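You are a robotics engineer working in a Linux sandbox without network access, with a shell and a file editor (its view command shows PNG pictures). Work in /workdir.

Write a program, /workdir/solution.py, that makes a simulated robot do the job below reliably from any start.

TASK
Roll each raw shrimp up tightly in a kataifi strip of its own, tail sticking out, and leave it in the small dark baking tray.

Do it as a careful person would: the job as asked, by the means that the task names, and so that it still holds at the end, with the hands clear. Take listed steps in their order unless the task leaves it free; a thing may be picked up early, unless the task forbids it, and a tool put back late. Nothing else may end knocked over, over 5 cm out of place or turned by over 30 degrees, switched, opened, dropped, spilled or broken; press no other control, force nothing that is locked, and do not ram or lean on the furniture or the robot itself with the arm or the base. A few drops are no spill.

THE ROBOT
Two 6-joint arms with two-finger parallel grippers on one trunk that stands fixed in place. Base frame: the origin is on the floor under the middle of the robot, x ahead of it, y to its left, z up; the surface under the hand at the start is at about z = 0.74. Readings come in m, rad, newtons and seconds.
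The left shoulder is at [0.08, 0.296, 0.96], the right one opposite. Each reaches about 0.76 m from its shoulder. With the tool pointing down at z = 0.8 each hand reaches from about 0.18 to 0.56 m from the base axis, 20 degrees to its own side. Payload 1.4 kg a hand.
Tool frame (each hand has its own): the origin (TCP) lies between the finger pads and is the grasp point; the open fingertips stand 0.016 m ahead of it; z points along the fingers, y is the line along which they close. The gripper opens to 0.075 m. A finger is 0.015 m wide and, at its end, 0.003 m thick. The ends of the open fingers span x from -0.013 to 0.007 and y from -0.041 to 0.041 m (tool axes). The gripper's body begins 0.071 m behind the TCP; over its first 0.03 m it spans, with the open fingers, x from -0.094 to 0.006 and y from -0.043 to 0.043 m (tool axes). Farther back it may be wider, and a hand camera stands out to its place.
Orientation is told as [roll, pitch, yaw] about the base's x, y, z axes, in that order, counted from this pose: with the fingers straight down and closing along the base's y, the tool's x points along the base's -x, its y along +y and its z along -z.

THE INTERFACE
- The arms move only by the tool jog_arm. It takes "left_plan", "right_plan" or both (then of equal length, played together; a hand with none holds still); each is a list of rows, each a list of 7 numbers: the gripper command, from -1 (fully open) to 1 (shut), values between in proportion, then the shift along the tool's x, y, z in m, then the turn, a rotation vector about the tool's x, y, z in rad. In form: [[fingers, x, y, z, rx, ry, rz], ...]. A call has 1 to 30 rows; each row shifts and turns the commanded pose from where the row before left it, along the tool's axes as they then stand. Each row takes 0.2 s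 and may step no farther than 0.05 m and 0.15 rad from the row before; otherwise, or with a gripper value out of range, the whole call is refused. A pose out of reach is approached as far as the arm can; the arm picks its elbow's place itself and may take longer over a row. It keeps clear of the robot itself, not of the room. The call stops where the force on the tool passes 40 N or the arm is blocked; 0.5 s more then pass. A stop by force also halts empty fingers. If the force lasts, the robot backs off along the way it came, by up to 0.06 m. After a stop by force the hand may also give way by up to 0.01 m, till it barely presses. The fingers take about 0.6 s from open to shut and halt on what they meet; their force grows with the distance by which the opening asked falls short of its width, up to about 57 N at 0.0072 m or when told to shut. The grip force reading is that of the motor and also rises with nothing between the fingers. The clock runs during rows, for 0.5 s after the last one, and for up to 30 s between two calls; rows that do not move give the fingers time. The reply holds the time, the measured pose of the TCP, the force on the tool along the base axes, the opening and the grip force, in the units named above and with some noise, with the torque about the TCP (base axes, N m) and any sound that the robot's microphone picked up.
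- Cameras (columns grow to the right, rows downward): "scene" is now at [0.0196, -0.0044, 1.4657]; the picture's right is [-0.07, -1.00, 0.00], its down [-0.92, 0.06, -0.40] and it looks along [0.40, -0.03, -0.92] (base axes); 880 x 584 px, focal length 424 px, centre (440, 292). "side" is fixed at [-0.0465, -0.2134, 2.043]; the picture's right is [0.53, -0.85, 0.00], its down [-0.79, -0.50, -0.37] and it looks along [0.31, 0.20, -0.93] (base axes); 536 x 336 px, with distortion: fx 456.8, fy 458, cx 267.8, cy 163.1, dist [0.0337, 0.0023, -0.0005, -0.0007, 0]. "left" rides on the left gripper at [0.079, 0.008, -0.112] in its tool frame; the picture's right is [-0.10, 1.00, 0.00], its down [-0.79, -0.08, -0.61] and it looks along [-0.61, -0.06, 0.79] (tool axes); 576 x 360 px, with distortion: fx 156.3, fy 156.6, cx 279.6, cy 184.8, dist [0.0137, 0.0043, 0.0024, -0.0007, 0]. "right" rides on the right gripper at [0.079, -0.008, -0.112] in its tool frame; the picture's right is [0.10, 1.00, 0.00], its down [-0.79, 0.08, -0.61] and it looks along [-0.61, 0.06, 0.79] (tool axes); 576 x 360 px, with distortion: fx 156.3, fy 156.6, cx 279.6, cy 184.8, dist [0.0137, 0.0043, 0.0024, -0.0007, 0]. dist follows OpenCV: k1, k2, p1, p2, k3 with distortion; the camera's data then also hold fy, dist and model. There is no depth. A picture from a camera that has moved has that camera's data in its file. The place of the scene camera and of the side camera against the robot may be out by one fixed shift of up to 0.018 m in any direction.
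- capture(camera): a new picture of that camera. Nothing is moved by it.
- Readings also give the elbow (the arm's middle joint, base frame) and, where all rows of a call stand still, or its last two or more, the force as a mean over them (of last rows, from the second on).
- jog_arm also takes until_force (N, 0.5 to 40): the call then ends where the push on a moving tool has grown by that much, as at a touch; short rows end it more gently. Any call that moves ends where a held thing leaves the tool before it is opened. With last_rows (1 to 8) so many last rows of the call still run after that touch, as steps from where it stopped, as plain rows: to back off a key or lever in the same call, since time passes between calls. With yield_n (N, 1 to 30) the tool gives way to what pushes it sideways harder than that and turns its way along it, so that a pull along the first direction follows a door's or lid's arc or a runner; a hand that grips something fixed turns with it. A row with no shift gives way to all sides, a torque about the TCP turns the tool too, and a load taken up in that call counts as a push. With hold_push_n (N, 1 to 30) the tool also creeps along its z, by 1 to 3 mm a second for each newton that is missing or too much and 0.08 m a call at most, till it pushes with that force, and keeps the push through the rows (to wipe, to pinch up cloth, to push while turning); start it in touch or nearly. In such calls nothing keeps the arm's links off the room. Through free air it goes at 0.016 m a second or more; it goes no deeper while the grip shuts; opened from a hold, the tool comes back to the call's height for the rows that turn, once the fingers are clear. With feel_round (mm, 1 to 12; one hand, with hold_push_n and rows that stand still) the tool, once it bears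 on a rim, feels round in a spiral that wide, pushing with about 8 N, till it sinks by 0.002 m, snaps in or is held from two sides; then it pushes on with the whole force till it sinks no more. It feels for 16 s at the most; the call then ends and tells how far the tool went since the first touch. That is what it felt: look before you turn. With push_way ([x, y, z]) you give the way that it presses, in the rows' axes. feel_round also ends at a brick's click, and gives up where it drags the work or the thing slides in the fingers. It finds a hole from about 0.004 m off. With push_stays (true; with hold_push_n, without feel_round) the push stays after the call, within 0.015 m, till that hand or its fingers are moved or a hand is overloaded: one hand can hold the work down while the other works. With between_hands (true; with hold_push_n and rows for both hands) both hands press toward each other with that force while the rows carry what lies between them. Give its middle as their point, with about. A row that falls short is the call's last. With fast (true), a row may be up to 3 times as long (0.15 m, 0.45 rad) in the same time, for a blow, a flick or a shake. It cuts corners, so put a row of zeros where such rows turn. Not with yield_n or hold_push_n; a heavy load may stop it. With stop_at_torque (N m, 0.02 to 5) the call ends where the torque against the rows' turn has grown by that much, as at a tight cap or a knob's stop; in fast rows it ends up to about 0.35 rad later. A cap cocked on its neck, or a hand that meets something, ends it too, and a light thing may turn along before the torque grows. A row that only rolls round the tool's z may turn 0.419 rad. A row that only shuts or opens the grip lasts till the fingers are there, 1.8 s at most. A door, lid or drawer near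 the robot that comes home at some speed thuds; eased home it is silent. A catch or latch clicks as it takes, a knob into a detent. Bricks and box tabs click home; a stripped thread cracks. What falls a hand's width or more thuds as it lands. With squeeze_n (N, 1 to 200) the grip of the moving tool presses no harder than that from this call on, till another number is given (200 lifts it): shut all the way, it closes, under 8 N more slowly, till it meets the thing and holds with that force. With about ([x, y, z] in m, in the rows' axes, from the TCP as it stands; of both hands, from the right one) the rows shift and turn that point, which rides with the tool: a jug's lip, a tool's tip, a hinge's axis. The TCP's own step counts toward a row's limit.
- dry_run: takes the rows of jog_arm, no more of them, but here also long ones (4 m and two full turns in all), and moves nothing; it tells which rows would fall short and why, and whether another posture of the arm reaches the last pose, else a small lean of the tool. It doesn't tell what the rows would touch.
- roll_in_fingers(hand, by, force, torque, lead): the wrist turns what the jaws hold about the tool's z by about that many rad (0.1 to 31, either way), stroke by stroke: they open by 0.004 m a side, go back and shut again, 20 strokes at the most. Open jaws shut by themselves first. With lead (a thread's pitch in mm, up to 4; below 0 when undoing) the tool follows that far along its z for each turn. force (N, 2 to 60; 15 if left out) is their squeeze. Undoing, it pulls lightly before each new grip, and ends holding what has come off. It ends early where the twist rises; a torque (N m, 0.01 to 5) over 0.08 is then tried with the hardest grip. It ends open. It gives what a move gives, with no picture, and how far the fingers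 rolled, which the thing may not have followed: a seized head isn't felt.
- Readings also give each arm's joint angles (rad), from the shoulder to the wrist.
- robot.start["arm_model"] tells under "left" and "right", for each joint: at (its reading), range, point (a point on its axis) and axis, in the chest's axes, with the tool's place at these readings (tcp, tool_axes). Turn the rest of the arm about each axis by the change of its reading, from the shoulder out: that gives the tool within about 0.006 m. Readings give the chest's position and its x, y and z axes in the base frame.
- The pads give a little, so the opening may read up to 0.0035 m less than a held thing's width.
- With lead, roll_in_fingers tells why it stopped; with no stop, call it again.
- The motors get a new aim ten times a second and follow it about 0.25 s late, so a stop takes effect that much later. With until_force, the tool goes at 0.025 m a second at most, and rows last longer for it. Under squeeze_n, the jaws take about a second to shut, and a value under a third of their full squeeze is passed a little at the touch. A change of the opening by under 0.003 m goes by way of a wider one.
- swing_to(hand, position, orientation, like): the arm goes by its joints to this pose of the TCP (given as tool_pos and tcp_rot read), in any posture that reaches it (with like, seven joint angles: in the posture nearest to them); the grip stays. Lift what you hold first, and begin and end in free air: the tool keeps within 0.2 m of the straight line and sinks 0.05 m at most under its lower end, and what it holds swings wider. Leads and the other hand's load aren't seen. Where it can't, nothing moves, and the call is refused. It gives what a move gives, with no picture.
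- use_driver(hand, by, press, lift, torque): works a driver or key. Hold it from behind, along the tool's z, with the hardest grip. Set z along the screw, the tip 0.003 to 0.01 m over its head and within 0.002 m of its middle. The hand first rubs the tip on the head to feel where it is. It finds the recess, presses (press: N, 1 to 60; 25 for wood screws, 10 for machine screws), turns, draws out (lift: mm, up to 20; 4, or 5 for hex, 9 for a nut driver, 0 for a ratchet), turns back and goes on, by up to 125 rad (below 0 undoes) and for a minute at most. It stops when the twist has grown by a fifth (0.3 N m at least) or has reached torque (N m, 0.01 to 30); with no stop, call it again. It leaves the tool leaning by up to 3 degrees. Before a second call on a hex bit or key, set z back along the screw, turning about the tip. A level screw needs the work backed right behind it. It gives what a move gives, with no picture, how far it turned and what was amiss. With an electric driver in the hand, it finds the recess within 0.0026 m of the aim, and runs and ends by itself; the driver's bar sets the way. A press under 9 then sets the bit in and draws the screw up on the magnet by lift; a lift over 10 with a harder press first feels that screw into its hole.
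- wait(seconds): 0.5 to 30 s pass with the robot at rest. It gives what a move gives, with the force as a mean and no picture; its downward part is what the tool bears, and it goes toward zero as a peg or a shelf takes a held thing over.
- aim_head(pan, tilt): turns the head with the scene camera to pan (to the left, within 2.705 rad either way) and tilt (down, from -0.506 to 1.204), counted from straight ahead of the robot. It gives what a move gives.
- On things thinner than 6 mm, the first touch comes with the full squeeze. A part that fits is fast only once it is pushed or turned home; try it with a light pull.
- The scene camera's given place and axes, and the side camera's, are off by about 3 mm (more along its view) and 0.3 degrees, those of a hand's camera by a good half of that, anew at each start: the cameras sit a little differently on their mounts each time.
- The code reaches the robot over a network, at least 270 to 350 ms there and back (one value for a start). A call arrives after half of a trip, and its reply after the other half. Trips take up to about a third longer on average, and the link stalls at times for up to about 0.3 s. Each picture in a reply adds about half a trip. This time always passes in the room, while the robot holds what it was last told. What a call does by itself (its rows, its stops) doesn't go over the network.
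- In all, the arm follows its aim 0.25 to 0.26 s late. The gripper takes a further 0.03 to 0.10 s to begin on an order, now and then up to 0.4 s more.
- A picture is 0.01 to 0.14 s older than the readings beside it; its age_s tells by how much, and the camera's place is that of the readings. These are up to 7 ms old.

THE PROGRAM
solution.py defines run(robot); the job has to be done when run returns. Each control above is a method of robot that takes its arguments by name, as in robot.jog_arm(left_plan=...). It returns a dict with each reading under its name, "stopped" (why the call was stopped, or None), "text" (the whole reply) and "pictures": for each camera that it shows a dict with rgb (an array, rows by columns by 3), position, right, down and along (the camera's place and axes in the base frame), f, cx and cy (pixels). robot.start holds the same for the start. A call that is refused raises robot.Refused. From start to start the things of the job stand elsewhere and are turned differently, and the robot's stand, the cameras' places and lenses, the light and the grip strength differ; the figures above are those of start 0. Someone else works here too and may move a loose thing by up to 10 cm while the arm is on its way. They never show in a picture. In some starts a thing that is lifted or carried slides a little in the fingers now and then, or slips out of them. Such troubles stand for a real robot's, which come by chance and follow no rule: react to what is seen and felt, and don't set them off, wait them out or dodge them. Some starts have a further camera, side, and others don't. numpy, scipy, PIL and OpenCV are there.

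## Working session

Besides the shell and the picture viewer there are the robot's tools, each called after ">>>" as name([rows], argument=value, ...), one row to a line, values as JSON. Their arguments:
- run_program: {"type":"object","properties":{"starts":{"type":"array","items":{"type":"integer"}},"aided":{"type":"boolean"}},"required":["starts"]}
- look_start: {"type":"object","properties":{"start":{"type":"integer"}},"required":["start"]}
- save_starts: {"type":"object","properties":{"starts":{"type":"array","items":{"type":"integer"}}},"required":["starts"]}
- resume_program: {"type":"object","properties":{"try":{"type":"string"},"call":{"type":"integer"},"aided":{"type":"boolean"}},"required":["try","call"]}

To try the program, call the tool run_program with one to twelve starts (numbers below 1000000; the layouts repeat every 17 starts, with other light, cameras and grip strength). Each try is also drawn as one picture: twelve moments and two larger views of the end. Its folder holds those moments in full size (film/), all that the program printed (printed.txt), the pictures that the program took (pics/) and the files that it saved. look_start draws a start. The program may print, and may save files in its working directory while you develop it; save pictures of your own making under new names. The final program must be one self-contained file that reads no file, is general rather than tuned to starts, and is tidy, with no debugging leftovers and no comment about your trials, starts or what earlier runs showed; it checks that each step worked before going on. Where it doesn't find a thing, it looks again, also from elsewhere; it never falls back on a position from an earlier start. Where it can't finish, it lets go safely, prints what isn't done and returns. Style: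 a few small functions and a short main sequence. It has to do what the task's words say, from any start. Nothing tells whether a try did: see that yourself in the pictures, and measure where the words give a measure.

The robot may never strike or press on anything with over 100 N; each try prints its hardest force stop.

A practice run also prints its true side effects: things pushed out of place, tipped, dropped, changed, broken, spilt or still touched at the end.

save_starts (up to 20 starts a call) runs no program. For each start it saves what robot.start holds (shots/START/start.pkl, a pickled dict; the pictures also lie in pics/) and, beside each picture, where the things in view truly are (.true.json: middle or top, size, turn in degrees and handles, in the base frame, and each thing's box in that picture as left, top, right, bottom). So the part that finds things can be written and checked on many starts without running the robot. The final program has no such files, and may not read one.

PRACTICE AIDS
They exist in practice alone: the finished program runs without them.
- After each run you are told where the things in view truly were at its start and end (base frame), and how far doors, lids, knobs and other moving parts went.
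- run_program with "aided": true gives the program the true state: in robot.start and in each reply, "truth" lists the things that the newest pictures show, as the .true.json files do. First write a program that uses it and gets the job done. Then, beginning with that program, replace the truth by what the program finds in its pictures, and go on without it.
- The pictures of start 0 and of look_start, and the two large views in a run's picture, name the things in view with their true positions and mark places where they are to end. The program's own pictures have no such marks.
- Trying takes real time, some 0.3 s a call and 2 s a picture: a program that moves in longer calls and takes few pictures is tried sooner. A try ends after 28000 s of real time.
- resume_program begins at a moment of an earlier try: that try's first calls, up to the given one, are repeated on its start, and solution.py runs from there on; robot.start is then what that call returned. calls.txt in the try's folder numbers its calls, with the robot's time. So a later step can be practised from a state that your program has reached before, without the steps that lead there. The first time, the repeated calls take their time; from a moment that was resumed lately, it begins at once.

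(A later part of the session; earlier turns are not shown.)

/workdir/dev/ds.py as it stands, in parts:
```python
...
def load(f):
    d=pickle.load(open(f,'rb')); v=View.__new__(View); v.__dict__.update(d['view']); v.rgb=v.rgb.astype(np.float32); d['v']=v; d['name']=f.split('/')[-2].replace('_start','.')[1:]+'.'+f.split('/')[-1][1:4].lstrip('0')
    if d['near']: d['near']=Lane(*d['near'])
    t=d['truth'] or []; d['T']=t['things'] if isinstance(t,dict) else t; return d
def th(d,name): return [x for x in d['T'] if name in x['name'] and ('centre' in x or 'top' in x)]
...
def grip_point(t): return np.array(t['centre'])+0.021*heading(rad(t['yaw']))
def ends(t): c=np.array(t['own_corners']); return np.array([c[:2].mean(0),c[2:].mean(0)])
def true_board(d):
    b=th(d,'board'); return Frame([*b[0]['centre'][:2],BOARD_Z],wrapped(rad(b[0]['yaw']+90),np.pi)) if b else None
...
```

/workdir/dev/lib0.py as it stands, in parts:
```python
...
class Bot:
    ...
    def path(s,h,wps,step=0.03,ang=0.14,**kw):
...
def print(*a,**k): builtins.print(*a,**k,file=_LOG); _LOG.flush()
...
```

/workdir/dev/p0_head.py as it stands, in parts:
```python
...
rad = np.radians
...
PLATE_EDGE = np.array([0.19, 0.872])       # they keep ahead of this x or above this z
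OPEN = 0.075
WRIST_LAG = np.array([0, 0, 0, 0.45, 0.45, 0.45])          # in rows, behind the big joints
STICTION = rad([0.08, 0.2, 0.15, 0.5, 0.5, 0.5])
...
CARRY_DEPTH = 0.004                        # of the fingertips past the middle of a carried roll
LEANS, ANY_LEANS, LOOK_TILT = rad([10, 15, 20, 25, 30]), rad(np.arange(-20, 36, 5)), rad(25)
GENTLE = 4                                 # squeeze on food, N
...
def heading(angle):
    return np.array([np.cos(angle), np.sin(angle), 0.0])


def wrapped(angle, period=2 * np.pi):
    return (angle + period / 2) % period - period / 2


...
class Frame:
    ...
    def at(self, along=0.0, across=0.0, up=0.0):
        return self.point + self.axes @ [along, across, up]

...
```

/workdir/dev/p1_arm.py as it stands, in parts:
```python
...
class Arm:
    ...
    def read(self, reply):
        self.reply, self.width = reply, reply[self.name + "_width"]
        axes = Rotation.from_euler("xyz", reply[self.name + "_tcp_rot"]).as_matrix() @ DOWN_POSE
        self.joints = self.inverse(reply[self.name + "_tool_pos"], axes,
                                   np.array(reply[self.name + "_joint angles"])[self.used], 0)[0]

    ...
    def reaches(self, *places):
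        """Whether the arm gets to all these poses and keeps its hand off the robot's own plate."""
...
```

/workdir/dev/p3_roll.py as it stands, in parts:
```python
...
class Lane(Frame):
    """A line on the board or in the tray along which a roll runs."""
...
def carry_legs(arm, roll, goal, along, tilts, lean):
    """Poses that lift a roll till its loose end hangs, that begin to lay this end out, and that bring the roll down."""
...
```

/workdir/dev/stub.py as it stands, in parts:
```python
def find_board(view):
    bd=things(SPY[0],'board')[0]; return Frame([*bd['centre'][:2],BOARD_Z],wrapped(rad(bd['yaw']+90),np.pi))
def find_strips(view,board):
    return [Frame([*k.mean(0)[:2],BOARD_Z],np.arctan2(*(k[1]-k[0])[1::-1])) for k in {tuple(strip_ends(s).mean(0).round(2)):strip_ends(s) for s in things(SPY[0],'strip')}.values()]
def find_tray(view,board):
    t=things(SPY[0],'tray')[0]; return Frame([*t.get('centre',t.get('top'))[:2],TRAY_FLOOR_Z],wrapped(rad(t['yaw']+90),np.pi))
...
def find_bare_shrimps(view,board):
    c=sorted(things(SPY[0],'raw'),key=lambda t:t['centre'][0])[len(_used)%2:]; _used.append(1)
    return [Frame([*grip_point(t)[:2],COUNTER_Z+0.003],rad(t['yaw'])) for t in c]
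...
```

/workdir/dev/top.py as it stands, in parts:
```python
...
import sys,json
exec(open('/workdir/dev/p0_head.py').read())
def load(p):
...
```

```bash
cd /workdir; cat dev/p3_roll.py
```

```text
# ---------------------------------------------------------------- getting ready

class Lane(Frame):
    """A line on the board or in the tray along which a roll runs."""

    def hand(self, arm, along=0.0, up=0.0, tilt=0.0, depth=0.0, across=0.0, lean=LEANS[0]):
        """Pose of a hand that closes along the lane, tilted forward, with its fingertips depth past the point."""
        sense = 1 if np.sin(self.yaw + arm.side * np.pi / 4) > 0 else -1
        point = self.at(along - depth * np.sin(tilt), across, up - depth * np.cos(tilt))
        return pose(point, wrapped(self.yaw - sense * np.pi / 2), sense * tilt, lean)

    def back_finger(self, arm, along, up, tilt, opening, lean=LEANS[0]):
        """The same, told by the tip of the finger that trails."""
        return self.hand(arm, along + opening / 2 * np.cos(tilt), up - opening / 2 * np.sin(tilt), tilt, lean=lean)


class Bench:
    """Both arms, the head camera, and the board as it was last seen."""

    def __init__(self, robot):
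        self.robot, self.board = robot, None
        self.left, self.right = Arm(robot, "left"), Arm(robot, "right")

    def park(self, *arms):
        """Lift these hands and put them aside, out of the head camera's view of the work."""
        for arm in arms:
            beside = arm.side * self.board.point[1] + 0.34 if self.board else 0
            aside = pose([0.31, arm.side * max(0.30, beside), 0.98], 0)
            if arm.place[2] < BOARD_Z + 0.05:
                arm.move(raised(arm.place, 0.04), free=True)
            if not np.allclose(arm.place, aside, atol=0.02):
                arm.travel(aside)

    def other(self, arm):
        return self.right if arm is self.left else self.left

    def survey(self, find, trouble):
        """What find makes of a picture of the whole counter; the head turns for further looks if need be."""
        self.park(self.right, self.left)
        for pan, tilt in HEAD_TURNS:
            self.robot.aim_head(pan=pan, tilt=tilt)
            view = View(self.robot.capture(camera="scene")["pictures"]["scene"])
            board = find_board(view)
            self.board = board or self.board
            if found := board and find(view, board):
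                return found
        raise Stuck(trouble)


def need(found, trouble):
    if found is None:
        raise Stuck(trouble)
    return found


def calibrate(arm, board, strips):
    """Learn the arm's errors from close views of the board's outline and a touch on it. False if too little fits."""
    arm.error[:], arm.sightings, fitting = 0, [], 0
    for up, tilt, least in ((0.11, 0, 0), (0.05, 20, 15), (0.05, -35, 0), (0.04, 0, 0)):
        for lean in rad(np.arange(least, 40, 5)):
            point = board.at(0, arm.side * (0.135 - 0.076 * np.cos(lean) - 0.128 * np.sin(lean)))
            point[0] = max(board.point[0] - 0.115, np.clip(board.point[0], 0.30, 0.36)) - 0.1 * np.sin(rad(min(tilt, 0)))
            place = Lane(point, board.yaw).hand(arm, 0, up, rad(tilt), lean=lean)
            if arm.reaches(place):
                arm.travel(place, 0.02)
                fitting += arm.learn_from(arm.look(), board)
                break
    arm.white = strip_white(arm.sightings[0][1], strips)
    spot = Lane(board.at(np.clip(0.37 - board.point[0], -0.09, 0.04)), board.yaw).hand(arm)
    spot[5] = need(arm.least_lean(spot), "the board is out of reach")
    arm.move(raised(spot, 0.04), free=True)
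    too_high = arm.feel(spot) - BOARD_Z
    arm.error[8] -= too_high
    arm.place[2] -= too_high
    note('cal', arm.name, fitting, np.degrees(arm.error[:6]).round(1), (arm.error[6:9] * 1000).round(1), 'high %.1f' % (1000 * too_high), arm.white.round(2)) #DBG
    return fitting > 200 and abs(too_high) < 0.012


def get_ready(bench):
    """Find the strips and calibrate both arms on the board. Returns a lane on each strip, the right one first."""
    def both_strips(view, board):
        return strips if len(strips := find_strips(view, board)) == 2 else None

    strips = bench.survey(both_strips, "the two strips are not to be seen")
    for _ in range(3):
        board, good = bench.board, True
        for arm in (bench.left, bench.right):
            good &= calibrate(arm, board, strips)
            bench.park(arm)
        strips = bench.survey(both_strips, "the two strips are not to be seen")
        if good and np.abs(board_corners(board) - board_corners(bench.board)).max() < 0.006:
            break
    else:
        raise Stuck("the hands' cameras do not agree with the board")
    lanes = [Lane(strip.at(-STRIP_LENGTH / 2), strip.yaw) for strip in strips]
    if not all(plan_fold(bench, lane, 0.005) for lane in lanes):
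        lanes = [Lane(strip.at(STRIP_LENGTH / 2), strip.yaw + np.pi) for strip in strips]
    return sorted(lanes, key=lambda lane: lane.point[1])


# ---------------------------------------------------------------- laying a shrimp on its strip

def grasp_pose(arm, shrimp, leans):
    """The most upright pose across this shrimp that the arm reaches, or None."""
    choices = [(flip, tilt, lean) for flip in (0, np.pi) for tilt in rad(np.arange(-40, 41, 10)) for lean in leans]
    for flip, tilt, lean in sorted(choices, key=lambda choice: 1.5 * abs(choice[1]) + abs(choice[2] - LEANS[0])):
        place = pose(shrimp.point, wrapped(shrimp.yaw + flip), tilt, lean)
        if arm.reaches(place, raised(place, 0.07)):
            return place


def pick_shrimp(arm, shrimp, leans, swing, opening):
    """Look closely at the shrimp and lift it. Returns the hand's lean and the shrimp's heading against it, or None."""
    for _ in range(4):
        if (place := grasp_pose(arm, shrimp, leans)) is None:
            return None
        arm.travel(raised(place, 0.06), OPEN)
        expected, shrimp = shrimp, find_shrimp(arm.look(), shrimp, swing)
        if shrimp is None:
            return None
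        if np.linalg.norm(expected.local(shrimp.point)[:2]) < 0.015 and np.cos(shrimp.yaw - expected.yaw) > 0.9:
            break
    if (place := grasp_pose(arm, shrimp, leans)) is None:
        return None
    arm.move(raised(place, 0.035), opening=opening, free=True)
    place[2] = arm.feel(place)
    note('pick', arm.name, np.degrees(place[3:]).round(), 'floor %.1f' % (1000 * (place[2] - shrimp.point[2])), end=' ') #DBG
    if place[2] < shrimp.point[2] + 0.013:
        arm.move(raised(place, max(GRIP_HEIGHT, arm.corner(place) + 0.002)))
        arm.grip(0, GENTLE)
    arm.move(raised(place, 0.07), step=0.015)
    note('w%.1f' % (1000 * arm.width)) #DBG
    return (place[5], shrimp.yaw - place[3]) if arm.holds() else None


def put_shrimp(arm, place):
    """Set the held shrimp down on the surface under this pose. False if it was lost on the way."""
    place = raised(place, GRIP_HEIGHT + 0.001)
    arm.travel(raised(place, 0.045))
    if not arm.holds():
        return False
    arm.move(raised(place, 0.012), free=True)
    arm.move(place, step=0.004)
    arm.grip(0.03)
    arm.move(raised(place, 0.025), raised(place, 0.05), opening=[0.033, OPEN], step=0.01)
    return True


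def spare_spot(arm, layer, board, lean):
    """A pose on bare wood in which one arm can leave a shrimp for the other, or for another grip."""
    for across in (0.0, 0.115):
        for along in np.arange(-0.06, 0.07, 0.02):
            place = pose(board.at(along, across), board.yaw, 0, lean)
            if place[0] > 0.33 and arm.reaches(place) and layer.least_lean(place):
                return place
    raise Stuck("no spot on the board is within reach")


def overhang_of(board, lane):
    return -board.local(lane.point)[0] - BOARD_SIZE[0] / 2


def flap_of(board, lane):
    return (SCOOPED_FLAP if overhang_of(board, lane) > 0.008 else PINCHED_FLAP) + V('flap', 0)


def well_laid(board, lane, shrimp):
    along, across, _ = lane.local(shrimp.point)
    return abs(along - flap_of(board, lane)) < 0.0055 and abs(across) < 0.006 and abs(np.cos(shrimp.yaw - lane.yaw)) < 0.2


def lay_shrimp(bench, lane, shrimp=None):
    """Lay a shrimp across the strip, a flap's length from its end. Returns the lane and the shrimp as they then lie."""
    def across_strip(arm, lean):
        place = lane.hand(arm, flap_of(bench.board, lane), STRIP_THICK, lean=lean)
        return place if arm.reaches(place, raised(place, 0.06)) else None

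    layer, least = need(next(((arm, lean) for lean in LEANS for arm in (bench.left, bench.right)
                              if across_strip(arm, lean) is not None), None), "the strip is out of reach")
    missed = []
    for attempt in range(12):
        swing = 45 if shrimp else 180
        if shrimp is None:
            shrimps = bench.survey(find_bare_shrimps, "no shrimp is to be seen")
            shrimp = min(shrimps, key=lambda one: sum(np.linalg.norm(one.point - spot) < 0.03 for spot in missed))
        arm, leans = (layer, LEANS[LEANS >= least]) if shrimp.point[2] > BOARD_Z - 0.005 else (bench.left, ANY_LEANS)
        bench.park(bench.other(arm))
        missed.append(shrimp.point)
        grip, shrimp = pick_shrimp(arm, shrimp, leans, swing, (0.038, 0.032)[attempt % 2]), None
        if grip is None:
            continue
        (lean, twist), place = grip, across_strip(arm, grip[0])
        if on_strip := place is not None:
            place[3] += rad(V('skew', 5)) * np.sign(np.sin(place[3] + twist - lane.yaw))
        else:
            place = spare_spot(arm, layer, bench.board, lean)
        if not put_shrimp(arm, place):
            continue
        view = arm.look()
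        shrimp = find_shrimp(view, Frame(place[:3], place[3] + twist), 45)
        if on_strip:
            lane = find_end(view, lane) or lane
            tell(arm, lane, 'laid %s' % (shrimp and (lane.local(shrimp.point)[:2] * 1000).round())) #DBG
            if shrimp and well_laid(bench.board, lane, shrimp):
                return lane, shrimp
    raise Stuck("the shrimp will not lie across its strip")


# ---------------------------------------------------------------- folding the flap over it

def scoop_end(arm, lane, overhang, tilt, lean):
    """Pinch the end that overhangs the board from below. Returns how far along the strip it is held."""
    edge, opening = overhang - 0.005, 0.02 / np.sin(-tilt)
    finger = partial(lane.back_finger, arm, tilt=tilt, lean=lean)
    arm.move(finger(-0.007, 0.01, opening=opening), opening=opening, free=True)
    arm.move(*[finger(along, up, opening=opening) for along, up in ((-0.007, -0.008), (edge, -0.008), (edge, 0.005))], step=0.004)
    widths = np.linspace(opening, 0, 8)
    arm.move(*[finger(edge, 0.005 + 0.1 * (opening - width), opening=width) for width in widths], opening=widths)
    return edge


def pinch_end(arm, lane, tilt, lean):
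    """Pinch up the end that lies flat on the board. Returns how far along the strip it is held."""
    opening = 0.022
    finger = partial(lane.back_finger, arm, tilt=tilt, lean=lean)
    arm.move(finger(-0.008, 0.02, opening=opening), opening=opening, free=True)
    floor = arm.feel(finger(-0.008, 0.0, opening=opening)) - lane.point[2]
    note('pinch floor %.1f' % (1000 * floor)) #DBG
    widths = np.linspace(opening, 0.002, 8)
    arm.move(*[finger(0.014 - width, floor + 0.0075 * np.sin(lean), opening=width) for width in widths], opening=widths)
    return 0.011


def flap_path(arm, lane, held, first_tilt, along, lean, slant=0.0):
    """Poses that carry the pinched end up and over the shrimp, which lies this far along the strip, and at this slant."""
    radius, path = SHRIMP_RADIUS + STRIP_THICK / 2, []
    for angle in rad(np.arange(25, 216, 10)):
        free = along - held - radius * angle - 0.002
        ahead = along - radius * np.sin(angle) - free * np.cos(angle)
        path.append(lane.hand(arm, ahead, radius * (1 - np.cos(angle)) + free * np.sin(angle) + 0.003,
                              np.interp(angle, rad([45, 190]), [first_tilt, rad(-10)]), 0, slant * (ahead - held), lean))
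    return path


def plan_fold(bench, lane, margin=0.0):
    """The arm, tilt and lean with which the strip's end can be taken and folded over, or None."""
    arms = (bench.right, bench.left) if bench.board.local(lane.point)[1] < 0 else (bench.left, bench.right)
    for tilt in rad([-40, -35, -30] if overhang_of(bench.board, lane) > 0.008 else [-5]):
        for lean in np.r_[rad(5), LEANS]:
            for arm in arms:
                if arm.reaches(lane.hand(arm, 0.005 - margin, 0, tilt, lean=lean), lane.hand(arm, 0.01, 0.05, tilt, lean=lean),
                               *flap_path(arm, lane, 0.01, tilt, PINCHED_FLAP, lean)[::6]):
                    return arm, tilt, lean


def fold_flap(bench, lane, shrimp):
    """Fold the strip's end over the shrimp. Returns a lane that starts under the shrimp, or None if that has moved."""
    arm, tilt, lean = need(plan_fold(bench, lane) or plan_fold(bench, lane, -0.01), "the strip's end is out of reach")
    bench.park(bench.other(arm))
    along, slant = lane.local(shrimp.point)[0], wrapped(shrimp.yaw - lane.yaw - np.pi / 2, np.pi)
    for _ in range(3):
        arm.travel(lane.hand(arm, 0.01, 0.05, tilt, lean=lean), OPEN)
        view = arm.look()
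        lane = need(find_end(view, lane), "the strip's end is not to be seen")
        seen = find_shrimp(view, shrimp, 30)
        if seen is None or np.linalg.norm(shrimp.local(seen.point)[:2]) > 0.02:
            return None
        overhang = overhang_of(bench.board, lane)
        held = scoop_end(arm, lane, overhang, tilt, lean) if tilt < rad(-10) else pinch_end(arm, lane, tilt, lean)
        tell(arm, lane, 'held %s %d %d over%.0f' % (arm.name, np.degrees(tilt), np.degrees(lean), 1000 * overhang)) #DBG
        arm.move(*flap_path(arm, lane, held, tilt, along, lean, slant), step=0.008)
        arm.grip(0.012)
        roll = Lane(lane.at(along), lane.yaw + slant)
        arm.move(arm.place + np.r_[lane.axes @ [0.008, 0, 0.025], 0, 0, 0], roll.hand(arm, 0, 0.06, lean=lean),
                 opening=[0.012, OPEN], step=[0.008, 0.02], free=True)
        tell(arm, lane, 'folded') #DBG
        if roll := find_roll(arm.look(), roll, FOLD_RADIUS):
            return roll
    raise Stuck("the strip's end cannot be folded over the shrimp")


# ---------------------------------------------------------------- carrying and winding

def pinch_roll(hand, arm, radius, tilt, depth):
    """Close the fingers gently on the roll that lies where the hand's lane starts. Returns its radius, or None."""
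    opening, ahead = 2 * radius + 0.018, 0.003 * np.array([np.cos(tilt), -np.sin(tilt)]) + [0, radius]
    if arm.move(hand(*ahead, tilt, -0.026), hand(*ahead, tilt, -0.02), hand(*ahead, tilt, depth), hand(0, radius, tilt, depth),
                opening=[opening] * 3 + [opening - 0.008], step=[0.02, 0.004, 0.007, 0.002], swing=0.14):
        arm.grip(0, GENTLE)
        if arm.width > 0.02:
            return arm.width / 2 + 0.001
    arm.grip(opening)
    arm.move(hand(*ahead, tilt, -0.03))


def let_go(arm, *places, opening):
    """Open a little, draw the fingers off the roll, then open wide on the way to the last pose."""
    narrow = arm.width + 0.006
    arm.grip(narrow)
    arm.move(*places, opening=[narrow, opening], step=[0.008, 0.02], swing=0.14, free=True)


def carry_legs(arm, roll, goal, along, tilts, lean):
    """Poses that lift a roll till its loose end hangs, that begin to lay this end out, and that bring the roll down."""
    start, end = partial(roll.hand, arm, lean=lean), partial(goal.hand, arm, lean=lean)
    loose = STRIP_LENGTH - SCOOPED_FLAP
    return ([start(-0.035, 0, tilts[0]), start(0, 0.06, tilts[0]), start(0.02, 0.05, tilts[0]), start(0.03, loose + 0.02, tilts[0])],
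            [end(along + loose + 0.03, loose + 0.035, tilts[1])],
            [end(along + 0.055, 0.04, tilts[2]), end(along + 0.014, 0.021, tilts[2]), end(along, 0.013, tilts[2])])


def plan_carry(arm, roll, goal, along, last_tilts):
    """The tilts for the three legs and the lean with which the arm can carry this roll, or None."""
    for lean in LEANS:
        tilts = [next((tilt for tilt in rad(choices) if arm.reaches(*carry_legs(arm, roll, goal, along, [tilt] * 3, lean)[leg])), None)
                 for leg, choices in enumerate(([-15, -5], [0, -20, 20, -35], last_tilts))]
        if None not in tilts:
            return tilts, lean


def carry_roll(arm, roll, goal, along, last_tilts):
    """Take the folded shrimp by its sleeve and set it down so far along the goal lane."""
    tilts, lean = need(plan_carry(arm, roll, goal, along, last_tilts), "the roll cannot be carried within reach")
    behind = carry_legs(arm, roll, goal, along, tilts, lean)[0][0]
    arm.travel(raised(behind, 0.06), 0.004)
    roll.point[2] = arm.feel(behind)
    note('carry', arm.name, np.degrees([*tilts, lean]).round(), 'floor %.1f' % (1000 * (roll.point[2] - BOARD_Z))) #DBG
    arm.move(raised(behind, 0.045))
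    for _ in range(4):
        arm.move(roll.hand(arm, 0, 0.055, tilts[0], lean=lean), opening=OPEN, free=True)
        roll = need(find_roll(arm.look(), roll, FOLD_RADIUS), "the folded shrimp is not to be seen")
        lifting, hanging, laying = carry_legs(arm, roll, goal, along, tilts, lean)
        radius = pinch_roll(partial(roll.hand, arm, lean=lean), arm, FOLD_RADIUS, tilts[0], CARRY_DEPTH)
        tell(arm, roll, 'pinched') #DBG
        if radius and arm.move(*lifting[2:]) and arm.holds():
            break
    else:
        raise Stuck("the folded shrimp cannot be lifted")
    arm.travel(*hanging)
    arm.travel(laying[0], step=0.014)
    arm.move(laying[1], free=True, step=0.01)
    tell(arm, goal, 'over') #DBG
    if not arm.holds():
        raise Stuck("the folded shrimp slipped out of the fingers")
    hand = partial(goal.hand, arm, tilt=tilts[2], lean=lean)
    arm.move(*[hand(along + ahead, radius + up, depth=CARRY_DEPTH) for ahead, up in ((0.004, 0.003), (0, 0.002), (0, 0))], step=0.006)
    let_go(arm, hand(along, radius, depth=-0.022), hand(along, radius, depth=-0.035), opening=0.06)
    tell(arm, goal, 'left') #DBG


def hand_over(bench, roll):
    """Turn the roll with the left hand so that it lies across the board within reach of the right one."""
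    left, right, board = bench.left, bench.right, bench.board
    yaw, tilts = wrapped(roll.yaw + np.pi / 2), [-10, 5, 20]
    for back in (0.02, 0.05, 0.08, -0.01, -0.04):
        goal = Lane(board.at(max(-0.06, 0.33 - board.point[0])) - back * heading(yaw), yaw)
        if plan_carry(left, roll, goal, 0.0, tilts) and right.least_lean(goal.hand(right, -0.035, 0, rad(-5)), leans=LEANS[:3]):
            bench.park(right)
            carry_roll(left, roll, goal, 0.0, tilts)
            return goal
    raise Stuck("no place on the board is within reach of both hands")


def prepare_wall(bench, roll, head_side, end):
    """Choose a side wall of the tray, near one of its ends, and look and feel for it from close by.

    The wall suits the way the hand will hold this roll. Returns the lane from it, and how far across the tray's middle is."""
    arm, tray = bench.right, bench.survey(find_tray, "the tray is not to be seen")
    yaw = tray.yaw + np.pi / 2 * np.sign(np.sin(roll.yaw - roll.hand(arm)[3]))
    tail_out = head_side * end * np.sin(tray.yaw - yaw) < 0
    room = TRAY_INSIDE[0] / 2 - 0.012 - (GRIP_TO_TAIL if tail_out else GRIP_TO_HEAD + 0.012)
    wall = Lane(tray.at(end * room) - heading(yaw) * TRAY_INSIDE[1] / 2, yaw)
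    spot, middle = wall.hand(arm, 0.04), wall.local(tray.point)[1]
    spot[5] = need(arm.least_lean(spot, raised(spot, 0.06)), "the tray is out of reach")
    arm.travel(raised(spot, 0.04), 0.004)
    wall.point[2] = arm.feel(spot)
    note('tray floor %.1f' % (1000 * (wall.point[2] - TRAY_FLOOR_Z))) #DBG
    arm.move(raised(spot, 0.03), wall.hand(arm, FOLD_RADIUS, FOLD_RADIUS, LOOK_TILT, -0.035, lean=spot[5]), opening=0.06, free=True)
    wall = need(find_wall(arm.look(), wall, middle), "the tray's wall is not to be seen")
    arm.move(raised(arm.place, 0.03))
    return wall, middle


def wind(arm, wall, middle):
    """Roll forward and draw back to the wall, which keeps the roll from unwinding, until no strip is left."""
    radius, first, last, across = FOLD_RADIUS, rad(V('t0', -10)), rad(42), 0.0
    lean = need(arm.least_lean(wall.hand(arm, 0.015, 0.013, first), wall.hand(arm, 0.03, 0.013, last)), "the tray is out of reach")
    arm.move(wall.hand(arm, radius, radius, LOOK_TILT, -0.035, lean=lean), opening=0.06, free=True)
    for _ in range(V('cycles', 30)):
        view = arm.look()
        seen = find_wall(view, wall, middle) or wall
        moved = wall.local(seen.point)[0] #DBG
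        wall = Lane(seen.point, wall.yaw + 0.3 * (seen.yaw - wall.yaw))
        roll = need(find_roll(view, Lane(wall.at(radius, across), wall.yaw), radius), "the roll is not to be seen in the tray")
        tell_cycle(arm, wall, roll, moved, radius) #DBG
        if roll.loose < V('done', 0.015):
            return
        hand = partial(roll.hand, arm, lean=lean)
        held = pinch_roll(hand, arm, radius, first, -0.001)
        if held is None:
            note('MISSED %.0f' % (1000 * arm.width)) #DBG
            arm.move(wall.hand(arm, radius, radius, LOOK_TILT, -0.035, across, lean), opening=0.06, free=True)
            continue
        radius, across = held, wall.local(roll.point)[1]
        across += np.clip(V('steer', 0) * roll.aside * (roll.loose > 0.04) - 0.15 * across, -0.004, 0.004)
        tilts = np.linspace(first, np.clip(first + 0.7 * (roll.loose - 0.007) / radius, rad(15), last), 8)
        rolling = [hand(radius * (tilt - first), radius - V('press', 0), tilt, -0.001) for tilt in tilts[1:]]
        back = partial(wall.hand, arm, radius + V('gap', 0.001), across=across, lean=lean)
        lift = V('lift', 0.001)
        arm.move(*rolling, raised(rolling[-1], lift + V('press', 0)), back(radius + lift, tilts[-1], -0.001), back(radius, tilts[-1], -0.001),
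                 step=0.005, swing=0.2)
        let_go(arm, back(radius, tilts[-1], -0.022), back(radius, LOOK_TILT, -0.035), opening=0.06)
    raise Stuck("the strip does not wind up")


def roll_up(bench, lane, second):
    """Lay a shrimp on this strip, fold the strip over it, carry both to the tray and wind the rest of the strip on."""
    for _ in range(4):
        lane, shrimp = lay_shrimp(bench, lane)
        if roll := fold_flap(bench, lane, shrimp):
            break
    else:
        raise Stuck("the shrimp does not stay on its strip")
    if second:
        roll = hand_over(bench, roll)
    wall, middle = prepare_wall(bench, roll, np.sign(np.sin(shrimp.yaw - lane.yaw)), 1 if second else -1)
    carry_roll(bench.right, roll, wall, FOLD_RADIUS + V('gap', 0.001), [20])
    wind(bench.right, wall, middle)
    end_view(bench.right, wall) #DBG


def main(robot):
    bench = Bench(robot)
    try:
        for second, lane in enumerate(get_ready(bench)):
            if second not in V('rolls', (0, 1)): continue #DBG
            roll_up(bench, lane, second)
    except Stuck as reason:
        print("Not done:", reason)
        note("STUCK", reason) #DBG
    for arm in (bench.right, bench.left):
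        arm.grip(0.05)
        bench.park(arm)
    bench.survey(find_tray, '') #DBG
```

```bash
cd /workdir; cat dev/dbg.py; cat dev/b.sh; cat dev/v1.py; cat dev/lg.sh; cat dev/stub.py
```

```text
import pickle, builtins, os, re
np.set_printoptions(precision=4, suppress=True, linewidth=200)
_LOG=open('log.txt','w'); _N=[0]
def note(*a,**k): builtins.print(*a,file=_LOG,**k); _LOG.flush()
def start_no():
    m=re.search(r'start(\d+)',os.getcwd()); return int(m.group(1)) if m else None
VAR={}
def V(name,default): return VAR.get(name,default)
class Spy:
    def __init__(s,r): s.r=r; s.start=r.start; s.Refused=r.Refused; s.truth=r.start.get('truth'); s.t=0; s.fake=getattr(r,'is_fake',None) is True if type(r).__name__=='Fake' else False
    def __getattr__(s,n):
        def f(**k):
            rep=getattr(s.r,n)(**k)
            if rep.get('truth') is not None: s.truth=rep['truth']
            s.t=rep.get('time_s',s.t); return rep
        return f
def things(robot,name):
    t=robot.truth or []; t=t['things'] if isinstance(t,dict) else t
    return [x for x in t if name in x['name'] and ('centre' in x or 'top' in x)]
def run(robot):
    try: SPY[0]=Spy(robot); main(SPY[0])
    except Exception:
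        import traceback; note(traceback.format_exc()); builtins.print('EXC')
def keep(robot,tag,view,near=None,got=None,**more):
    if robot.fake: return
    _N[0]+=1; d=dict(view.__dict__); d['rgb']=view.rgb.astype(np.uint8)
    pickle.dump(dict(view=d,truth=robot.truth,near=near and (near.point,near.yaw),got=got,t=robot.t,**more),open('d%03d_%s.pkl'%(_N[0],tag),'wb'))
def grip_point(t): return np.array(t['centre'])+0.021*heading(rad(t['yaw']))
def strip_ends(t): c=np.array(t['own_corners']); return np.array([c[:2].mean(0),c[2:].mean(0)])
WAY=[1]
def roll_now(robot,ln):
    t=min(things(robot,'raw'),key=lambda t:np.linalg.norm(grip_point(t)-ln.at(0.03))); c=grip_point(t)
    k=min((strip_ends(s)[::WAY[0]] for s in things(robot,'strip')),key=lambda k:np.linalg.norm(k[0]-c))
    return ln.local(c),wrapped(rad(t['yaw'])-ln.yaw),t['tilt'],ln.local(k)
def tell(a,ln,tag):
    if a.robot.fake or not a.robot.truth: return note(tag)
    tip=ln.local(a.true_place(a.joints)[:3])*1000
    try: c,y,t,k=roll_now(a.robot,ln)
    except Exception: return note(tag,'?')
    c=c*1000; k=k*1000; d=k[0]-c
    note('%s w%.0f tip%.0f,%.0f s%.0f,%.0f,%.0f y%d a%.0f r%.0f o%.0f L%.0f,%.0f,%.0f'%(tag,a.width*1000,tip[0],tip[2],*c,np.degrees(wrapped(y-np.pi/2,np.pi)),np.degrees(np.arctan2(-d[0],-d[2]))%360,np.hypot(d[0],d[2]),d[1],k[1,0]-c[0],k[1,1]-c[1],k[1,2]))
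def tell_cycle(a,wall,roll,moved,radius):
    s=wall.local(roll.point)*1000; head='c w%+.0f s%.0f,%.0f l%.0f,%.0f r%.1f'%(1000*moved,s[0],s[1],1000*roll.loose,1000*roll.aside,1000*radius)
    if a.robot.fake or not a.robot.truth: return note(head)
    try:
        t=min(things(a.robot,'raw'),key=lambda t:np.linalg.norm(grip_point(t)-roll.point)); h=heading(rad(t['yaw'])); c=grip_point(t)
        k=min((strip_ends(s)[::WAY[0]] for s in things(a.robot,'strip')),key=lambda k:np.linalg.norm(k[0]-c)); d=(k[0]-c)@wall.axes; e=(k[1]-c)@wall.axes
        tr=things(a.robot,'tray')[0]; tray=Frame(tr.get('centre',tr.get('top')),wrapped(rad(tr['yaw']+90),np.pi))
        note(head,'T g%.0f z%.0f a%.0f L%.0f,%.0f i%.0f o%.0f y%.0f'%(85-1000*abs(tray.local(c)[1]),1000*(c[2]-0.744),np.degrees(np.arctan2(-d[0],-d[2]))%360,1000*e[0],1000*(k[1,2]-0.744),1000*(k[0]-c)@h,1000*(k[1]-c)@h,np.degrees(np.arcsin(h@wall.axes[:,0]))))
    except Exception as x: note(head,'?')
def pic(a,tag,at):
    v=a.look(); _N[0]+=1; c=v.pixels(at).round().astype(int); im=v.rgb[max(0,c[1]-45):c[1]+45,c[0]-50:c[0]+50]
    if a.robot.fake or not im.size: return
    im=cv2.resize(im,(300,270),interpolation=cv2.INTER_CUBIC).clip(0,255).astype(np.uint8)
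    cv2.putText(im,'%s %s'%(start_no(),tag),(3,14),0,0.5,(0,255,0)); cv2.imwrite('snap%03d.png'%_N[0],im[...,::-1])
def end_view(a,wall):
    a.move(raised(a.place,0.01)); lean=a.least_lean(wall.hand(a,0.015,0.05),leans=rad([35,30,25,20,10]))
    if lean:
        a.move(wall.hand(a,0.015,0.05,lean=lean),opening=0.07,free=True); pic(a,'end',wall.at(0.015,0,0.015))
    note('t%.0f'%a.robot.t)
_feel=Arm.feel
Arm.feel=lambda a,p: (a.move(p),p[2])[1] if a.robot.fake else _feel(a,p)
SPY=[None]
def _dump(tag,f):
    def g(view,*a,**k):
        r=f(view,*a,**k); near=a[0] if a else None
        keep(SPY[0],tag,view,near,None,way=WAY[0],args=[x for x in a[1:]],arm='',found=(r.point,r.yaw) if isinstance(r,Frame) else None)
        if r is None: note('NONE',tag,_N[0])
        return r
    return g
find_shrimp=_dump('shrimp',find_shrimp); find_end=_dump('end',find_end); find_roll=_dump('roll',find_roll); find_wall=_dump('wall',find_wall); find_board=_dump('scene',find_board)
_ready=get_ready
def get_ready(b):
    l=_ready(b); WAY[0]=1 if np.cos(l[0].yaw)>0 else -1; note('way',WAY[0],'t%.0f'%b.robot.t); return l
cd /workdir/dev; cat p0_head.py p1_arm.py $(ls p2_*.py 2>/dev/null) p3_roll.py dbg.py $(echo $1 | tr , ' ') > ../solution.py; shift; [ -n "$1" ] && python3 fake.py "$@"
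_i=[0,3,4,10,16,5,13,8,1,2,11,12].index((start_no() or 0)%17); VAR.update(lift=[0.003,0.001][_i%2],press=[0,0.001][_i//2%2]); note(VAR)
# condensed logs: lg.sh RUN starts...
r=$1; shift
for n in "$@"; do echo "== $n"; grep -v "^cal" runs/${r}_start$n/log.txt | awk '/^STOP.*body/{b++; next} /^g[0-9]/{split($4,s,","); split($9,L,","); printf "%s %s %s %s|",$1,s[1],$6,L[1]; next} /^(pinch|tray) floor/{next} {if(b)printf "(body x%d) ",b; b=0; sub(/ w[0-9]+ tip[-0-9,]+/,""); gsub(/\. +/," "); print}' | cut -c1-${W:-520} | head -${H:-40}; done
def find_board(view):
    bd=things(SPY[0],'board')[0]; return Frame([*bd['centre'][:2],BOARD_Z],wrapped(rad(bd['yaw']+90),np.pi))
def find_strips(view,board):
    return [Frame([*k.mean(0)[:2],BOARD_Z],np.arctan2(*(k[1]-k[0])[1::-1])) for k in {tuple(strip_ends(s).mean(0).round(2)):strip_ends(s) for s in things(SPY[0],'strip')}.values()]
def find_tray(view,board):
    t=things(SPY[0],'tray')[0]; return Frame([*t.get('centre',t.get('top'))[:2],TRAY_FLOOR_Z],wrapped(rad(t['yaw']+90),np.pi))
_used=[]
def find_bare_shrimps(view,board):
    c=sorted(things(SPY[0],'raw'),key=lambda t:t['centre'][0])[len(_used)%2:]; _used.append(1)
    return [Frame([*grip_point(t)[:2],COUNTER_Z+0.003],rad(t['yaw'])) for t in c]
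def find_shrimp(view,near,swing): return near
def find_end(view,lane): return lane
def find_roll(view,near,radius):
    r=Lane(near.point,near.yaw); _N[0]+=1; r.loose=0.05*(_N[0]%3); r.aside=0; return r
def find_wall(view,wall,middle): return wall
def strip_white(view,strips): return np.zeros(3)
Arm.learn_from=lambda a,v,b: (a.sightings.append((a.joints,v)),100)[1]
```

```bash
cd /workdir; python3 - <<'E'
import re
p='dev/p0_head.py'; s=open(p).read()
s=s.replace("LEANS, ANY_LEANS, LOOK_TILT = rad([10, 15, 20, 25, 30]),","LEANS, ANY_LEANS, LOOK_TILT = rad([10, 15, 20, 25, 30, 5, 0]),")
open(p,'w').write(s)
p='dev/p3_roll.py'; s=open(p).read()
s=s.replace("for lean in np.r_[rad(5), LEANS]:","for lean in np.sort(LEANS)[1:]:")
s=s.replace("for lean in LEANS for arm in (bench.left, bench.right)","for lean in LEANS[:5] for arm in (bench.left, bench.right)")
open(p,'w').write(s)
E
cat dev/fake.py; time sh dev/b.sh stub.py 0 16 6; cat dev/t_scene.py; cat dev/ds.py; ls runs | tail -30
```

```text
"""kinematic stand-in for the robot: catches slips of the pen before a real run"""
import pickle,sys,json,glob,os,numpy as np
from scipy.spatial.transform import Rotation as Rot
sys.path.insert(0,'/workdir/dev'); from lib0 import Kin,rot,rv,rpy_of
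class Fake:
    is_fake=True
    class Refused(Exception): pass
    def __init__(s,n):
        s.start=pickle.load(open(f'/workdir/shots/{n}/start.pkl','rb')); T={}
        for f in glob.glob(f'/workdir/shots/{n}/pics/*.true.json'):
            for t in json.load(open(f))['things']: T[(t['name'],tuple(t.get('centre',t.get('top'))))]=t
        s.start['truth']=list(T.values()); s.st=dict(s.start); s.t=0; s.bad=[]
        s.K={h:Kin(s.start['arm_model'][h],np.array(s.start['chest position'])) for h in('left','right')}
        s.c={h:(np.array(s.start[h+'_tool_pos']),rot(s.start[h+'_tcp_rot'])) for h in s.K}
    def jog_arm(s,left_plan=None,right_plan=None,**kw):
        for h,pl in(('left',left_plan),('right',right_plan)):
            if pl is None: continue
            assert 1<=len(pl)<=30; p,R=s.c[h]; q=s.st[h+'_joint angles']
            for r in pl:
                assert -1<=r[0]<=1 and np.linalg.norm(r[1:4])<=(0.15 if kw.get("fast") else 0.05) and np.linalg.norm(r[4:])<=0.15,r
                p=p+R@r[1:4]; R=R@rv(r[4:]); q,e=s.K[h].ik(p,R,q)
                if e>1e-3: s.bad.append((h,np.round(p,2).tolist(),round(e*1000)))
            s.c[h]=p,R; s.st.update({h+'_joint angles':list(q),h+'_tool_pos':list(p),h+'_tcp_rot':list(rpy_of(R)),h+'_width':max(0.025 if r[0]==1 else 0,(1-r[0])/2*0.075)}); s.t+=0.2*len(pl)+0.8
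        s.st.update({h+'_wrist_force':[0,0,20*(s.c[h][0][2]<0.778)] for h in s.c}); s.st['time_s']=s.t; s.st['text']=''; return dict(s.st)
    def capture(s,camera):
        c=dict(s.start['pictures'][camera])
        if camera in s.c:
            p0,R0=np.array(s.start[camera+'_tool_pos']),rot(s.start[camera+'_tcp_rot']); p,R=s.c[camera]; Q=R@R0.T
            c['position']=p+Q@(c['position']-p0)
            for k in('right','down','along'): c[k]=Q@c[k]
        return {'pictures':{camera:c},'truth':s.start['truth'],'text':'','stopped':None}
    def aim_head(s,**k): return dict(s.st)
    def wait(s,**k): return dict(s.st)
if __name__=='__main__':
    os.makedirs('/tmp/f',exist_ok=True); os.chdir('/tmp/f')
    for n in sys.argv[1:]:
        g={}; exec(open('/workdir/solution.py').read(),g); r=Fake(int(n)); g['run'](r); print("==",n,"time",round(r.t),"|".join(l.strip() for l in open("log.txt") if any(k in l for k in ("way","pick","held","carry","STUCK","Error","File"))).replace(" floor","").replace("  "," ")[:600].replace(' 0.0','').replace(' w20.0','').replace('.','').replace('pick','p').replace('carry','c').replace('right','R').replace('left','L'),len(r.bad) or '',max(r.bad,key=lambda b:b[2],default=''))
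Not done: the roll cannot be carried within reach
== 0 time 115 way -1 t48|p L [-34  0 10] w250|held R -5 5 over-215|STUCK the roll cannot be carried within reach  
== 16 time 304 way -1 t48|p L [101  0 10] w250|held R -5 5 over-214|c R [-5 0 20 5]|p L [-69  0 10] w250|held L -5 5 over-214|c L [-15 -35 -10 10]|c R [-5 0 20 10]  
== 6 time 343 way 1 t47|p L [86 0 10] w250|p R [ 2 0 10] w250|held L -40 25 over16|c R [-15  0 20 10]|p L [-100  0  10] w250|held R -40 29 over16|c L [-15  0  5 10]|c R [-15  0 20 10]  
import sys,time; sys.path.insert(0,'/workdir/dev')
from ds import *
for f in sys.argv[1:]:
    d=load(f); v=d['v']; z0=v.position[2]; t0=time.time(); b=find_board(v)
    if b is None: print(d['name'],'no board'); continue
    st=find_strips(v,b); tray=find_tray(v,b); sh=find_shrimps(v,np.array([0.47,b.point[1]+0.17,0.743]),(0.32,0.34),0.0025); dt=time.time()-t0
    tb=true_board(d); ts=[ends(s) for s in th(d,'strip')]
    off=b.point-tb.point if tb else np.mean([s[1] for s in st],0)-np.mean([s[1] for s in ts],0); off[2]=0
    out='%s off %s dz%.0f yaw%.1f w%s'%(d['name'],off[:2]*1000,(v.position[2]-z0)*1000,np.degrees(b.yaw-tb.yaw) if tb else 99,(v.white*100).round().astype(int))
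    for s in st:
        t=min(ts,key=lambda t:np.linalg.norm(t[0]-s[0])); out+=' st%s'%((np.array(s)-t-off)[:,:2].ravel()*1000).round().astype(int)
    t=th(d,'tray')[0]; out+=' tray%s'%(((tray.point-t.get('top',t.get('centre'))-off)[:2]*1000).round().astype(int) if tray else None)
    for sc,s in sh[:4]:
        t=min(th(d,'raw'),key=lambda t:np.linalg.norm(grip_point(t)-s.point)); e=(s.point-off-grip_point(t))[:2]*1000
        out+=' | %.2f '%sc+('%s %d'%(e.round().astype(int),np.degrees(wrapped(s.yaw-rad(t['yaw'])))) if np.hypot(*e)<50 else 'X%.2f,%.2f'%tuple(s.point[:2]))
    print(out.replace('  ',' ').replace('[ ','['),'%.1fs'%dt)
import pickle,glob,sys,numpy as np,cv2
G={}
def code(*files):
    src=''.join(open('/workdir/dev/'+f).read() for f in files); src='\n'.join(l for l in src.split('\n') if '#DBG' not in l or '#DBG2' in l); exec(src,G); return G
code('p0_head.py','p1_arm.py','p2_see.py','p3_roll.py'); globals().update({k:v for k,v in G.items() if not k.startswith('__')})
np.set_printoptions(precision=1,suppress=True,linewidth=200)
def load(f):
    d=pickle.load(open(f,'rb')); v=View.__new__(View); v.__dict__.update(d['view']); v.rgb=v.rgb.astype(np.float32); d['v']=v; d['name']=f.split('/')[-2].replace('_start','.')[1:]+'.'+f.split('/')[-1][1:4].lstrip('0')
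    if d['near']: d['near']=Lane(*d['near'])
    t=d['truth'] or []; d['T']=t['things'] if isinstance(t,dict) else t; return d
def th(d,name): return [x for x in d['T'] if name in x['name'] and ('centre' in x or 'top' in x)]
def files(pat,tag): return sorted(glob.glob(f'/workdir/runs/{pat}/d*_{tag}.pkl'))
def label(im,t):
    im=np.ascontiguousarray(np.clip(im,0,255).astype(np.uint8)); cv2.putText(im,t,(2,11),0,0.38,(0,255,0)); return im
def sheet(ims,cols,out='/workdir/v/a.png'):
    h,w=max(i.shape[0] for i in ims),max(i.shape[1] for i in ims); rows=-(-len(ims)//cols); S=np.zeros((rows*h,cols*w,3),np.uint8)
    for k,i in enumerate(ims): S[k//cols*h:k//cols*h+i.shape[0],k%cols*w:k%cols*w+i.shape[1]]=i
    cv2.imwrite(out,S[...,::-1])
def lane_pic(d,along=(-0.04,0.07),across=(-0.05,0.05),up=0.013,cell=0.0006,gain=1.3):
    n=d['near']; return label(d['v'].colours(grid(Frame(n.at(up=up),n.yaw),along,across,cell)).transpose(1,0,2)[::-1]*gain,d['name'])
def grip_point(t): return np.array(t['centre'])+0.021*heading(rad(t['yaw']))
def ends(t): c=np.array(t['own_corners']); return np.array([c[:2].mean(0),c[2:].mean(0)])
def true_board(d):
    b=th(d,'board'); return Frame([*b[0]['centre'][:2],BOARD_Z],wrapped(rad(b[0]['yaw']+90),np.pi)) if b else None
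_W={}
def white_for(f,arm):
    key=(f.rsplit('/',1)[0],arm)
    if key not in _W:
        ws=[]
        for g in sorted(glob.glob(key[0]+'/d*_*.pkl')):
            if 'scene' in g: continue
            d=load(g)
            if d['arm']==arm and (g.endswith('end.pkl') or g.endswith('roll.pkl')) and d['near'].point[2]>0.755:
                c=d['v'].colours(grid(d['near'],(0.09,0.14) if g.endswith('end.pkl') else (0.03,0.07),(-0.008,0.008),0.002)).reshape(-1,3); ws.append(np.median(tint_of(c),0)-STRIP_TINT)
            if len(ws)>=8: break
        _W[key]=np.median(sorted(ws,key=lambda w:abs(w[0]-0.21)+abs(w[1]-0.3)+0.2*abs(w[2]-4.45))[:2],0) if ws else np.array([0.21,0.29,4.5])
    return _W[key]
def loadw(f):
    d=load(f)
    if not hasattr(d['v'],'white') or not np.any(d['v'].white): d['v'].white=white_for(f,d['arm'])
    return d
030_start32
030_start6
030_start7
031_start12
031_start23
031_start24
031_start32
031_start40
031_start41
031_start46
031_start6
032_start0
032_start1
032_start10
032_start11
032_start12
032_start13
032_start16
032_start2
032_start3
032_start4
032_start5
032_start8
033_start0
033_start1
033_start2
033_start4
033_start5
033_start6
033_start7
real	0m2.925s
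user	0m3.062s
sys	0m0.060s
```

```bash
cd /workdir; cat > dev/x1.py <<'E'
_pc=plan_carry
def plan_carry(arm, roll, goal, along, last_tilts):
    r=_pc(arm,roll,goal,along,last_tilts)
    if r is None and last_tilts==[20]:
        print('roll',roll.point,np.degrees(roll.yaw),'goal',goal.point,np.degrees(goal.yaw))
        for lean in LEANS:
            print(np.degrees(lean).round(),[[(t,[int(arm.reaches(p)) for p in carry_legs(arm, roll, goal, along, [rad(t)] * 3, lean)[leg]]) for t in choices] for leg, choices in enumerate(([-15, -5], [0, -20, 20, -35], last_tilts))])
    return r
E
sh dev/b.sh stub.py,x1.py 0; python3 - <<'E'
import json,glob
for n in range(17):
    T={}
    for f in glob.glob(f'/workdir/shots/{n}/pics/*.true.json'):
        for t in json.load(open(f))['things']: T[t['name']]=t
    tr=[t for k,t in T.items() if 'tray' in k][0]; b=[t for k,t in T.items() if 'board' in k][0]
    print(n,[round(x,3) for x in tr.get('centre',tr.get('top'))[:2]],round(tr['yaw']),'board',[round(x,3) for x in b['centre'][:2]],round(b['yaw']))
E
```

```text
roll [ 0.3735 -0.0375  0.762 ] 184.25270612317394 goal [ 0.2885 -0.317   0.744 ] 90.0
10.0 [[(-15, [1, 1, 1, 0]), (-5, [1, 1, 1, 1])], [(0, [1]), (-20, [1]), (20, [1]), (-35, [1])], [(20, [1, 0, 0])]]
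15.0 [[(-15, [1, 1, 1, 0]), (-5, [1, 1, 1, 1])], [(0, [1]), (-20, [1]), (20, [1]), (-35, [1])], [(20, [1, 0, 0])]]
20.0 [[(-15, [1, 1, 1, 1]), (-5, [1, 1, 1, 1])], [(0, [1]), (-20, [1]), (20, [1]), (-35, [1])], [(20, [0, 0, 0])]]
25.0 [[(-15, [1, 1, 1, 1]), (-5, [1, 1, 1, 1])], [(0, [1]), (-20, [1]), (20, [1]), (-35, [1])], [(20, [0, 0, 0])]]
30.0 [[(-15, [1, 1, 1, 1]), (-5, [1, 1, 1, 1])], [(0, [1]), (-20, [1]), (20, [1]), (-35, [1])], [(20, [0, 0, 0])]]
5.0 [[(-15, [1, 1, 1, 0]), (-5, [1, 1, 1, 0])], [(0, [1]), (-20, [1]), (20, [0]), (-35, [1])], [(20, [1, 1, 1])]]
0.0 [[(-15, [1, 1, 1, 0]), (-5, [1, 1, 1, 0])], [(0, [1]), (-20, [1]), (20, [0]), (-35, [1])], [(20, [1, 1, 1])]]
Not done: the roll cannot be carried within reach
== 0 time 115 way -1 t48|p L [-34  0 10] w250|held R -5 5 over-215|STUCK the roll cannot be carried within reach  
0 [0.34, -0.235] -90 board [0.363, 0.027] -91
1 [0.49, -0.285] -90 board [0.515, -0.015] -89
2 [0.49, -0.385] -90 board [0.491, -0.117] -93
3 [0.39, -0.235] -90 board [0.356, 0.033] -95
4 [0.39, -0.285] -90 board [0.372, 0.005] -93
5 [0.44, -0.335] -90 board [0.401, -0.046] -100
6 [0.44, -0.335] -90 board [0.417, -0.076] -88
7 [0.49, -0.385] -90 board [0.464, -0.083] -95
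8 [0.39, -0.335] -90 board [0.401, -0.073] -88
9 [0.39, -0.335] -90 board [0.404, -0.067] -90
10 [0.39, -0.335] -90 board [0.353, -0.054] -86
11 [0.44, -0.335] -90 board [0.43, -0.06] -80
12 [0.44, -0.185] -90 board [0.443, 0.108] -91
13 [0.39, -0.185] -90 board [0.388, 0.112] -92
14 [0.39, -0.335] -90 board [0.362, -0.03] -86
15 [0.49, -0.285] -90 board [0.457, -0.014] -88
16 [0.34, -0.285] -90 board [0.326, -0.009] -91
```

```bash
cd /workdir; python3 - <<'E'
p='dev/p3_roll.py'; s=open(p).read()
s=s.replace("wall = Lane(tray.at(end * room) - heading(yaw)","wall = Lane(tray.at(max(end * room, NEAREST_LANE - tray.point[0])) - heading(yaw)")
open(p,'w').write(s)
p='dev/p0_head.py'; s=open(p).read()
s=s.replace("OPEN = 0.075\n","NEAREST_LANE = 0.308                       # least x at which a hand can work in the tray\nOPEN = 0.075\n")
open(p,'w').write(s)
E
sh dev/b.sh stub.py 0 16
cat > dev/t_scene.py <<'E'
import sys,time; sys.path.insert(0,'/workdir/dev')
from ds import *
for f in sys.argv[1:]:
    d=load(f); v=d['v']; z0=v.position[2]; t0=time.time(); b=find_board(v)
    if b is None: print(d['name'],'no board'); continue
    st=find_strips(v,b); tray=find_tray(v,b); sh=find_bare_shrimps(v,b); dt=time.time()-t0
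    tb=true_board(d); ts=[ends(s) for s in th(d,'strip')]
    if not tb: print(d['name'],'no truth',len(st),bool(tray),len(sh)); continue
    off=b.point-tb.point; off[2]=0
    out='%s off %s yaw%.1f'%(d['name'],off[:2]*1000,np.degrees(b.yaw-tb.yaw))
    for s in st:
        t=min(ts,key=lambda t:np.linalg.norm(t.mean(0)-s.point)); out+=' st%s'%((np.array([s.at(-0.115),s.at(0.115)])-t-off)[:,:2].ravel()*1000).round().astype(int)
    t=th(d,'tray')[0]; out+=' tray%s'%(((tray.point-t.get('top',t.get('centre'))-off)[:2]*1000).round().astype(int) if tray else None)
    for s in sh[:4]:
        t=min(th(d,'raw'),key=lambda t:np.linalg.norm(grip_point(t)-s.point)); e=(s.point-off-grip_point(t))[:2]*1000
        out+=' | '+('%s %d'%(e.round().astype(int),np.degrees(wrapped(s.yaw-rad(t['yaw'])))) if np.hypot(*e)<50 else 'X%.2f,%.2f'%tuple(s.point[:2]))
    print(out.replace('  ',' ').replace('[ ','['),'%.1fs'%dt)
E
ls runs/032_start0/ | grep scene; python3 dev/t_scene.py $(for d in runs/032_*; do ls $d/d*_scene.pkl | head -1; done)
```

```text
== 0 time 299 way -1 t48|p L [-34  0 10] w250|held R -5 5 over-215|c R [-5 0 20 10]|p L [-76  0 10] w250|held L -5 5 over-215|c L [ -5 -20 -10 10]|c R [-5 0 20 10]  
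== 16 time 306 way -1 t48|p L [101  0 10] w250|held R -5 5 over-214|c R [-5 0 20 10]|p L [-69  0 10] w250|held L -5 5 over-214|c L [-15 -35 -10 10]|c R [-5 0 20 10]  
d001_scene.pkl
d002_scene.pkl
d003_scene.pkl
d016_scene.pkl
d039_scene.pkl
32.0.1 off [-0.4 10.3] yaw0.0 st[-1 0 -1 -1] st[1 2 1 -1] tray[-1 -2] | [2 3] 3 | [0 1] 0 | X0.46,0.46 | X0.58,0.45 0.8s
32.1.1 no truth 2 True 16
32.10.1 off [-6.2 -3.3] yaw0.3 st[0 1 -1 0] st[2 -3 2 -1] tray[1 1] | [-1 1] 2 | [-3 0] 2 | X0.53,0.16 | X0.57,0.42 0.8s
32.11.1 off [-4.9 -4.9] yaw0.2 st[2 1 2 -3] st[1 -2 2 -2] tray[-2 3] | [0 0] 1 | [3 3] 0 | X0.66,0.16 | X0.61,0.42 0.8s
32.12.1 off [-6.2 -10.2] yaw0.5 st[2 0 3 0] st[2 4 1 0] tray[-1 -1] | [-2 -4] -1 | [2 5] 1 | X0.64,0.57 | X0.25,0.07 0.8s
32.13.1 off [-0.8 4.5] yaw0.0 st[0 4 -1 1] st[2 1 3 1] tray[0 -1] | [2 4] 1 | [1 11] -180 | X0.63,0.58 | X0.67,0.32 0.8s
32.16.1 off [9.7 -6.6] yaw0.3 st[3 -1 4 -1] st[2 2 1 -1] tray[-4 -2] | [-1 3] 0 | [0 3] 3 | X0.52,0.48 | X0.47,0.42 0.8s
32.2.1 off [-6.5 0.6] yaw-0.0 st[2 3 2 -1] st[3 -1 3 -2] tray[-3 -2] | [2 1] 1 | [4 2] -2 | X0.17,-0.01 | X0.30,-0.08 0.8s
32.3.1 off [9. 0.8] yaw-0.3 st[1 2 1 -2] st[2 3 1 -1] tray[-2 -4] | [2 1] 0 | [5 2] 0 | X0.46,0.43 | X0.60,0.25 0.8s
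32.4.1 off [16.  0.1] yaw0.1 st[-3 0 -2 -2] st[-2 2 -2 -2] tray[-2 -2] | [2 3] 1 | [1 3] -4 | X0.17,0.50 | X0.60,0.24 0.8s
32.5.1 off [-2.4 -10.1] yaw0.7 st[0 2 -1 -1] st[2 -2 3 -1] tray[1 1] | [0 1] -3 | [5 1] 1 | X0.63,-0.19 | X0.61,0.42 0.8s
32.8.1 off [7.7 9. ] yaw-0.2 st[2 2 1 0] st[1 -1 2 -2] tray[-3 0] | [0 1] 1 | [3 2] -2 | X0.23,-0.03 | X0.58,0.18 0.8s
```

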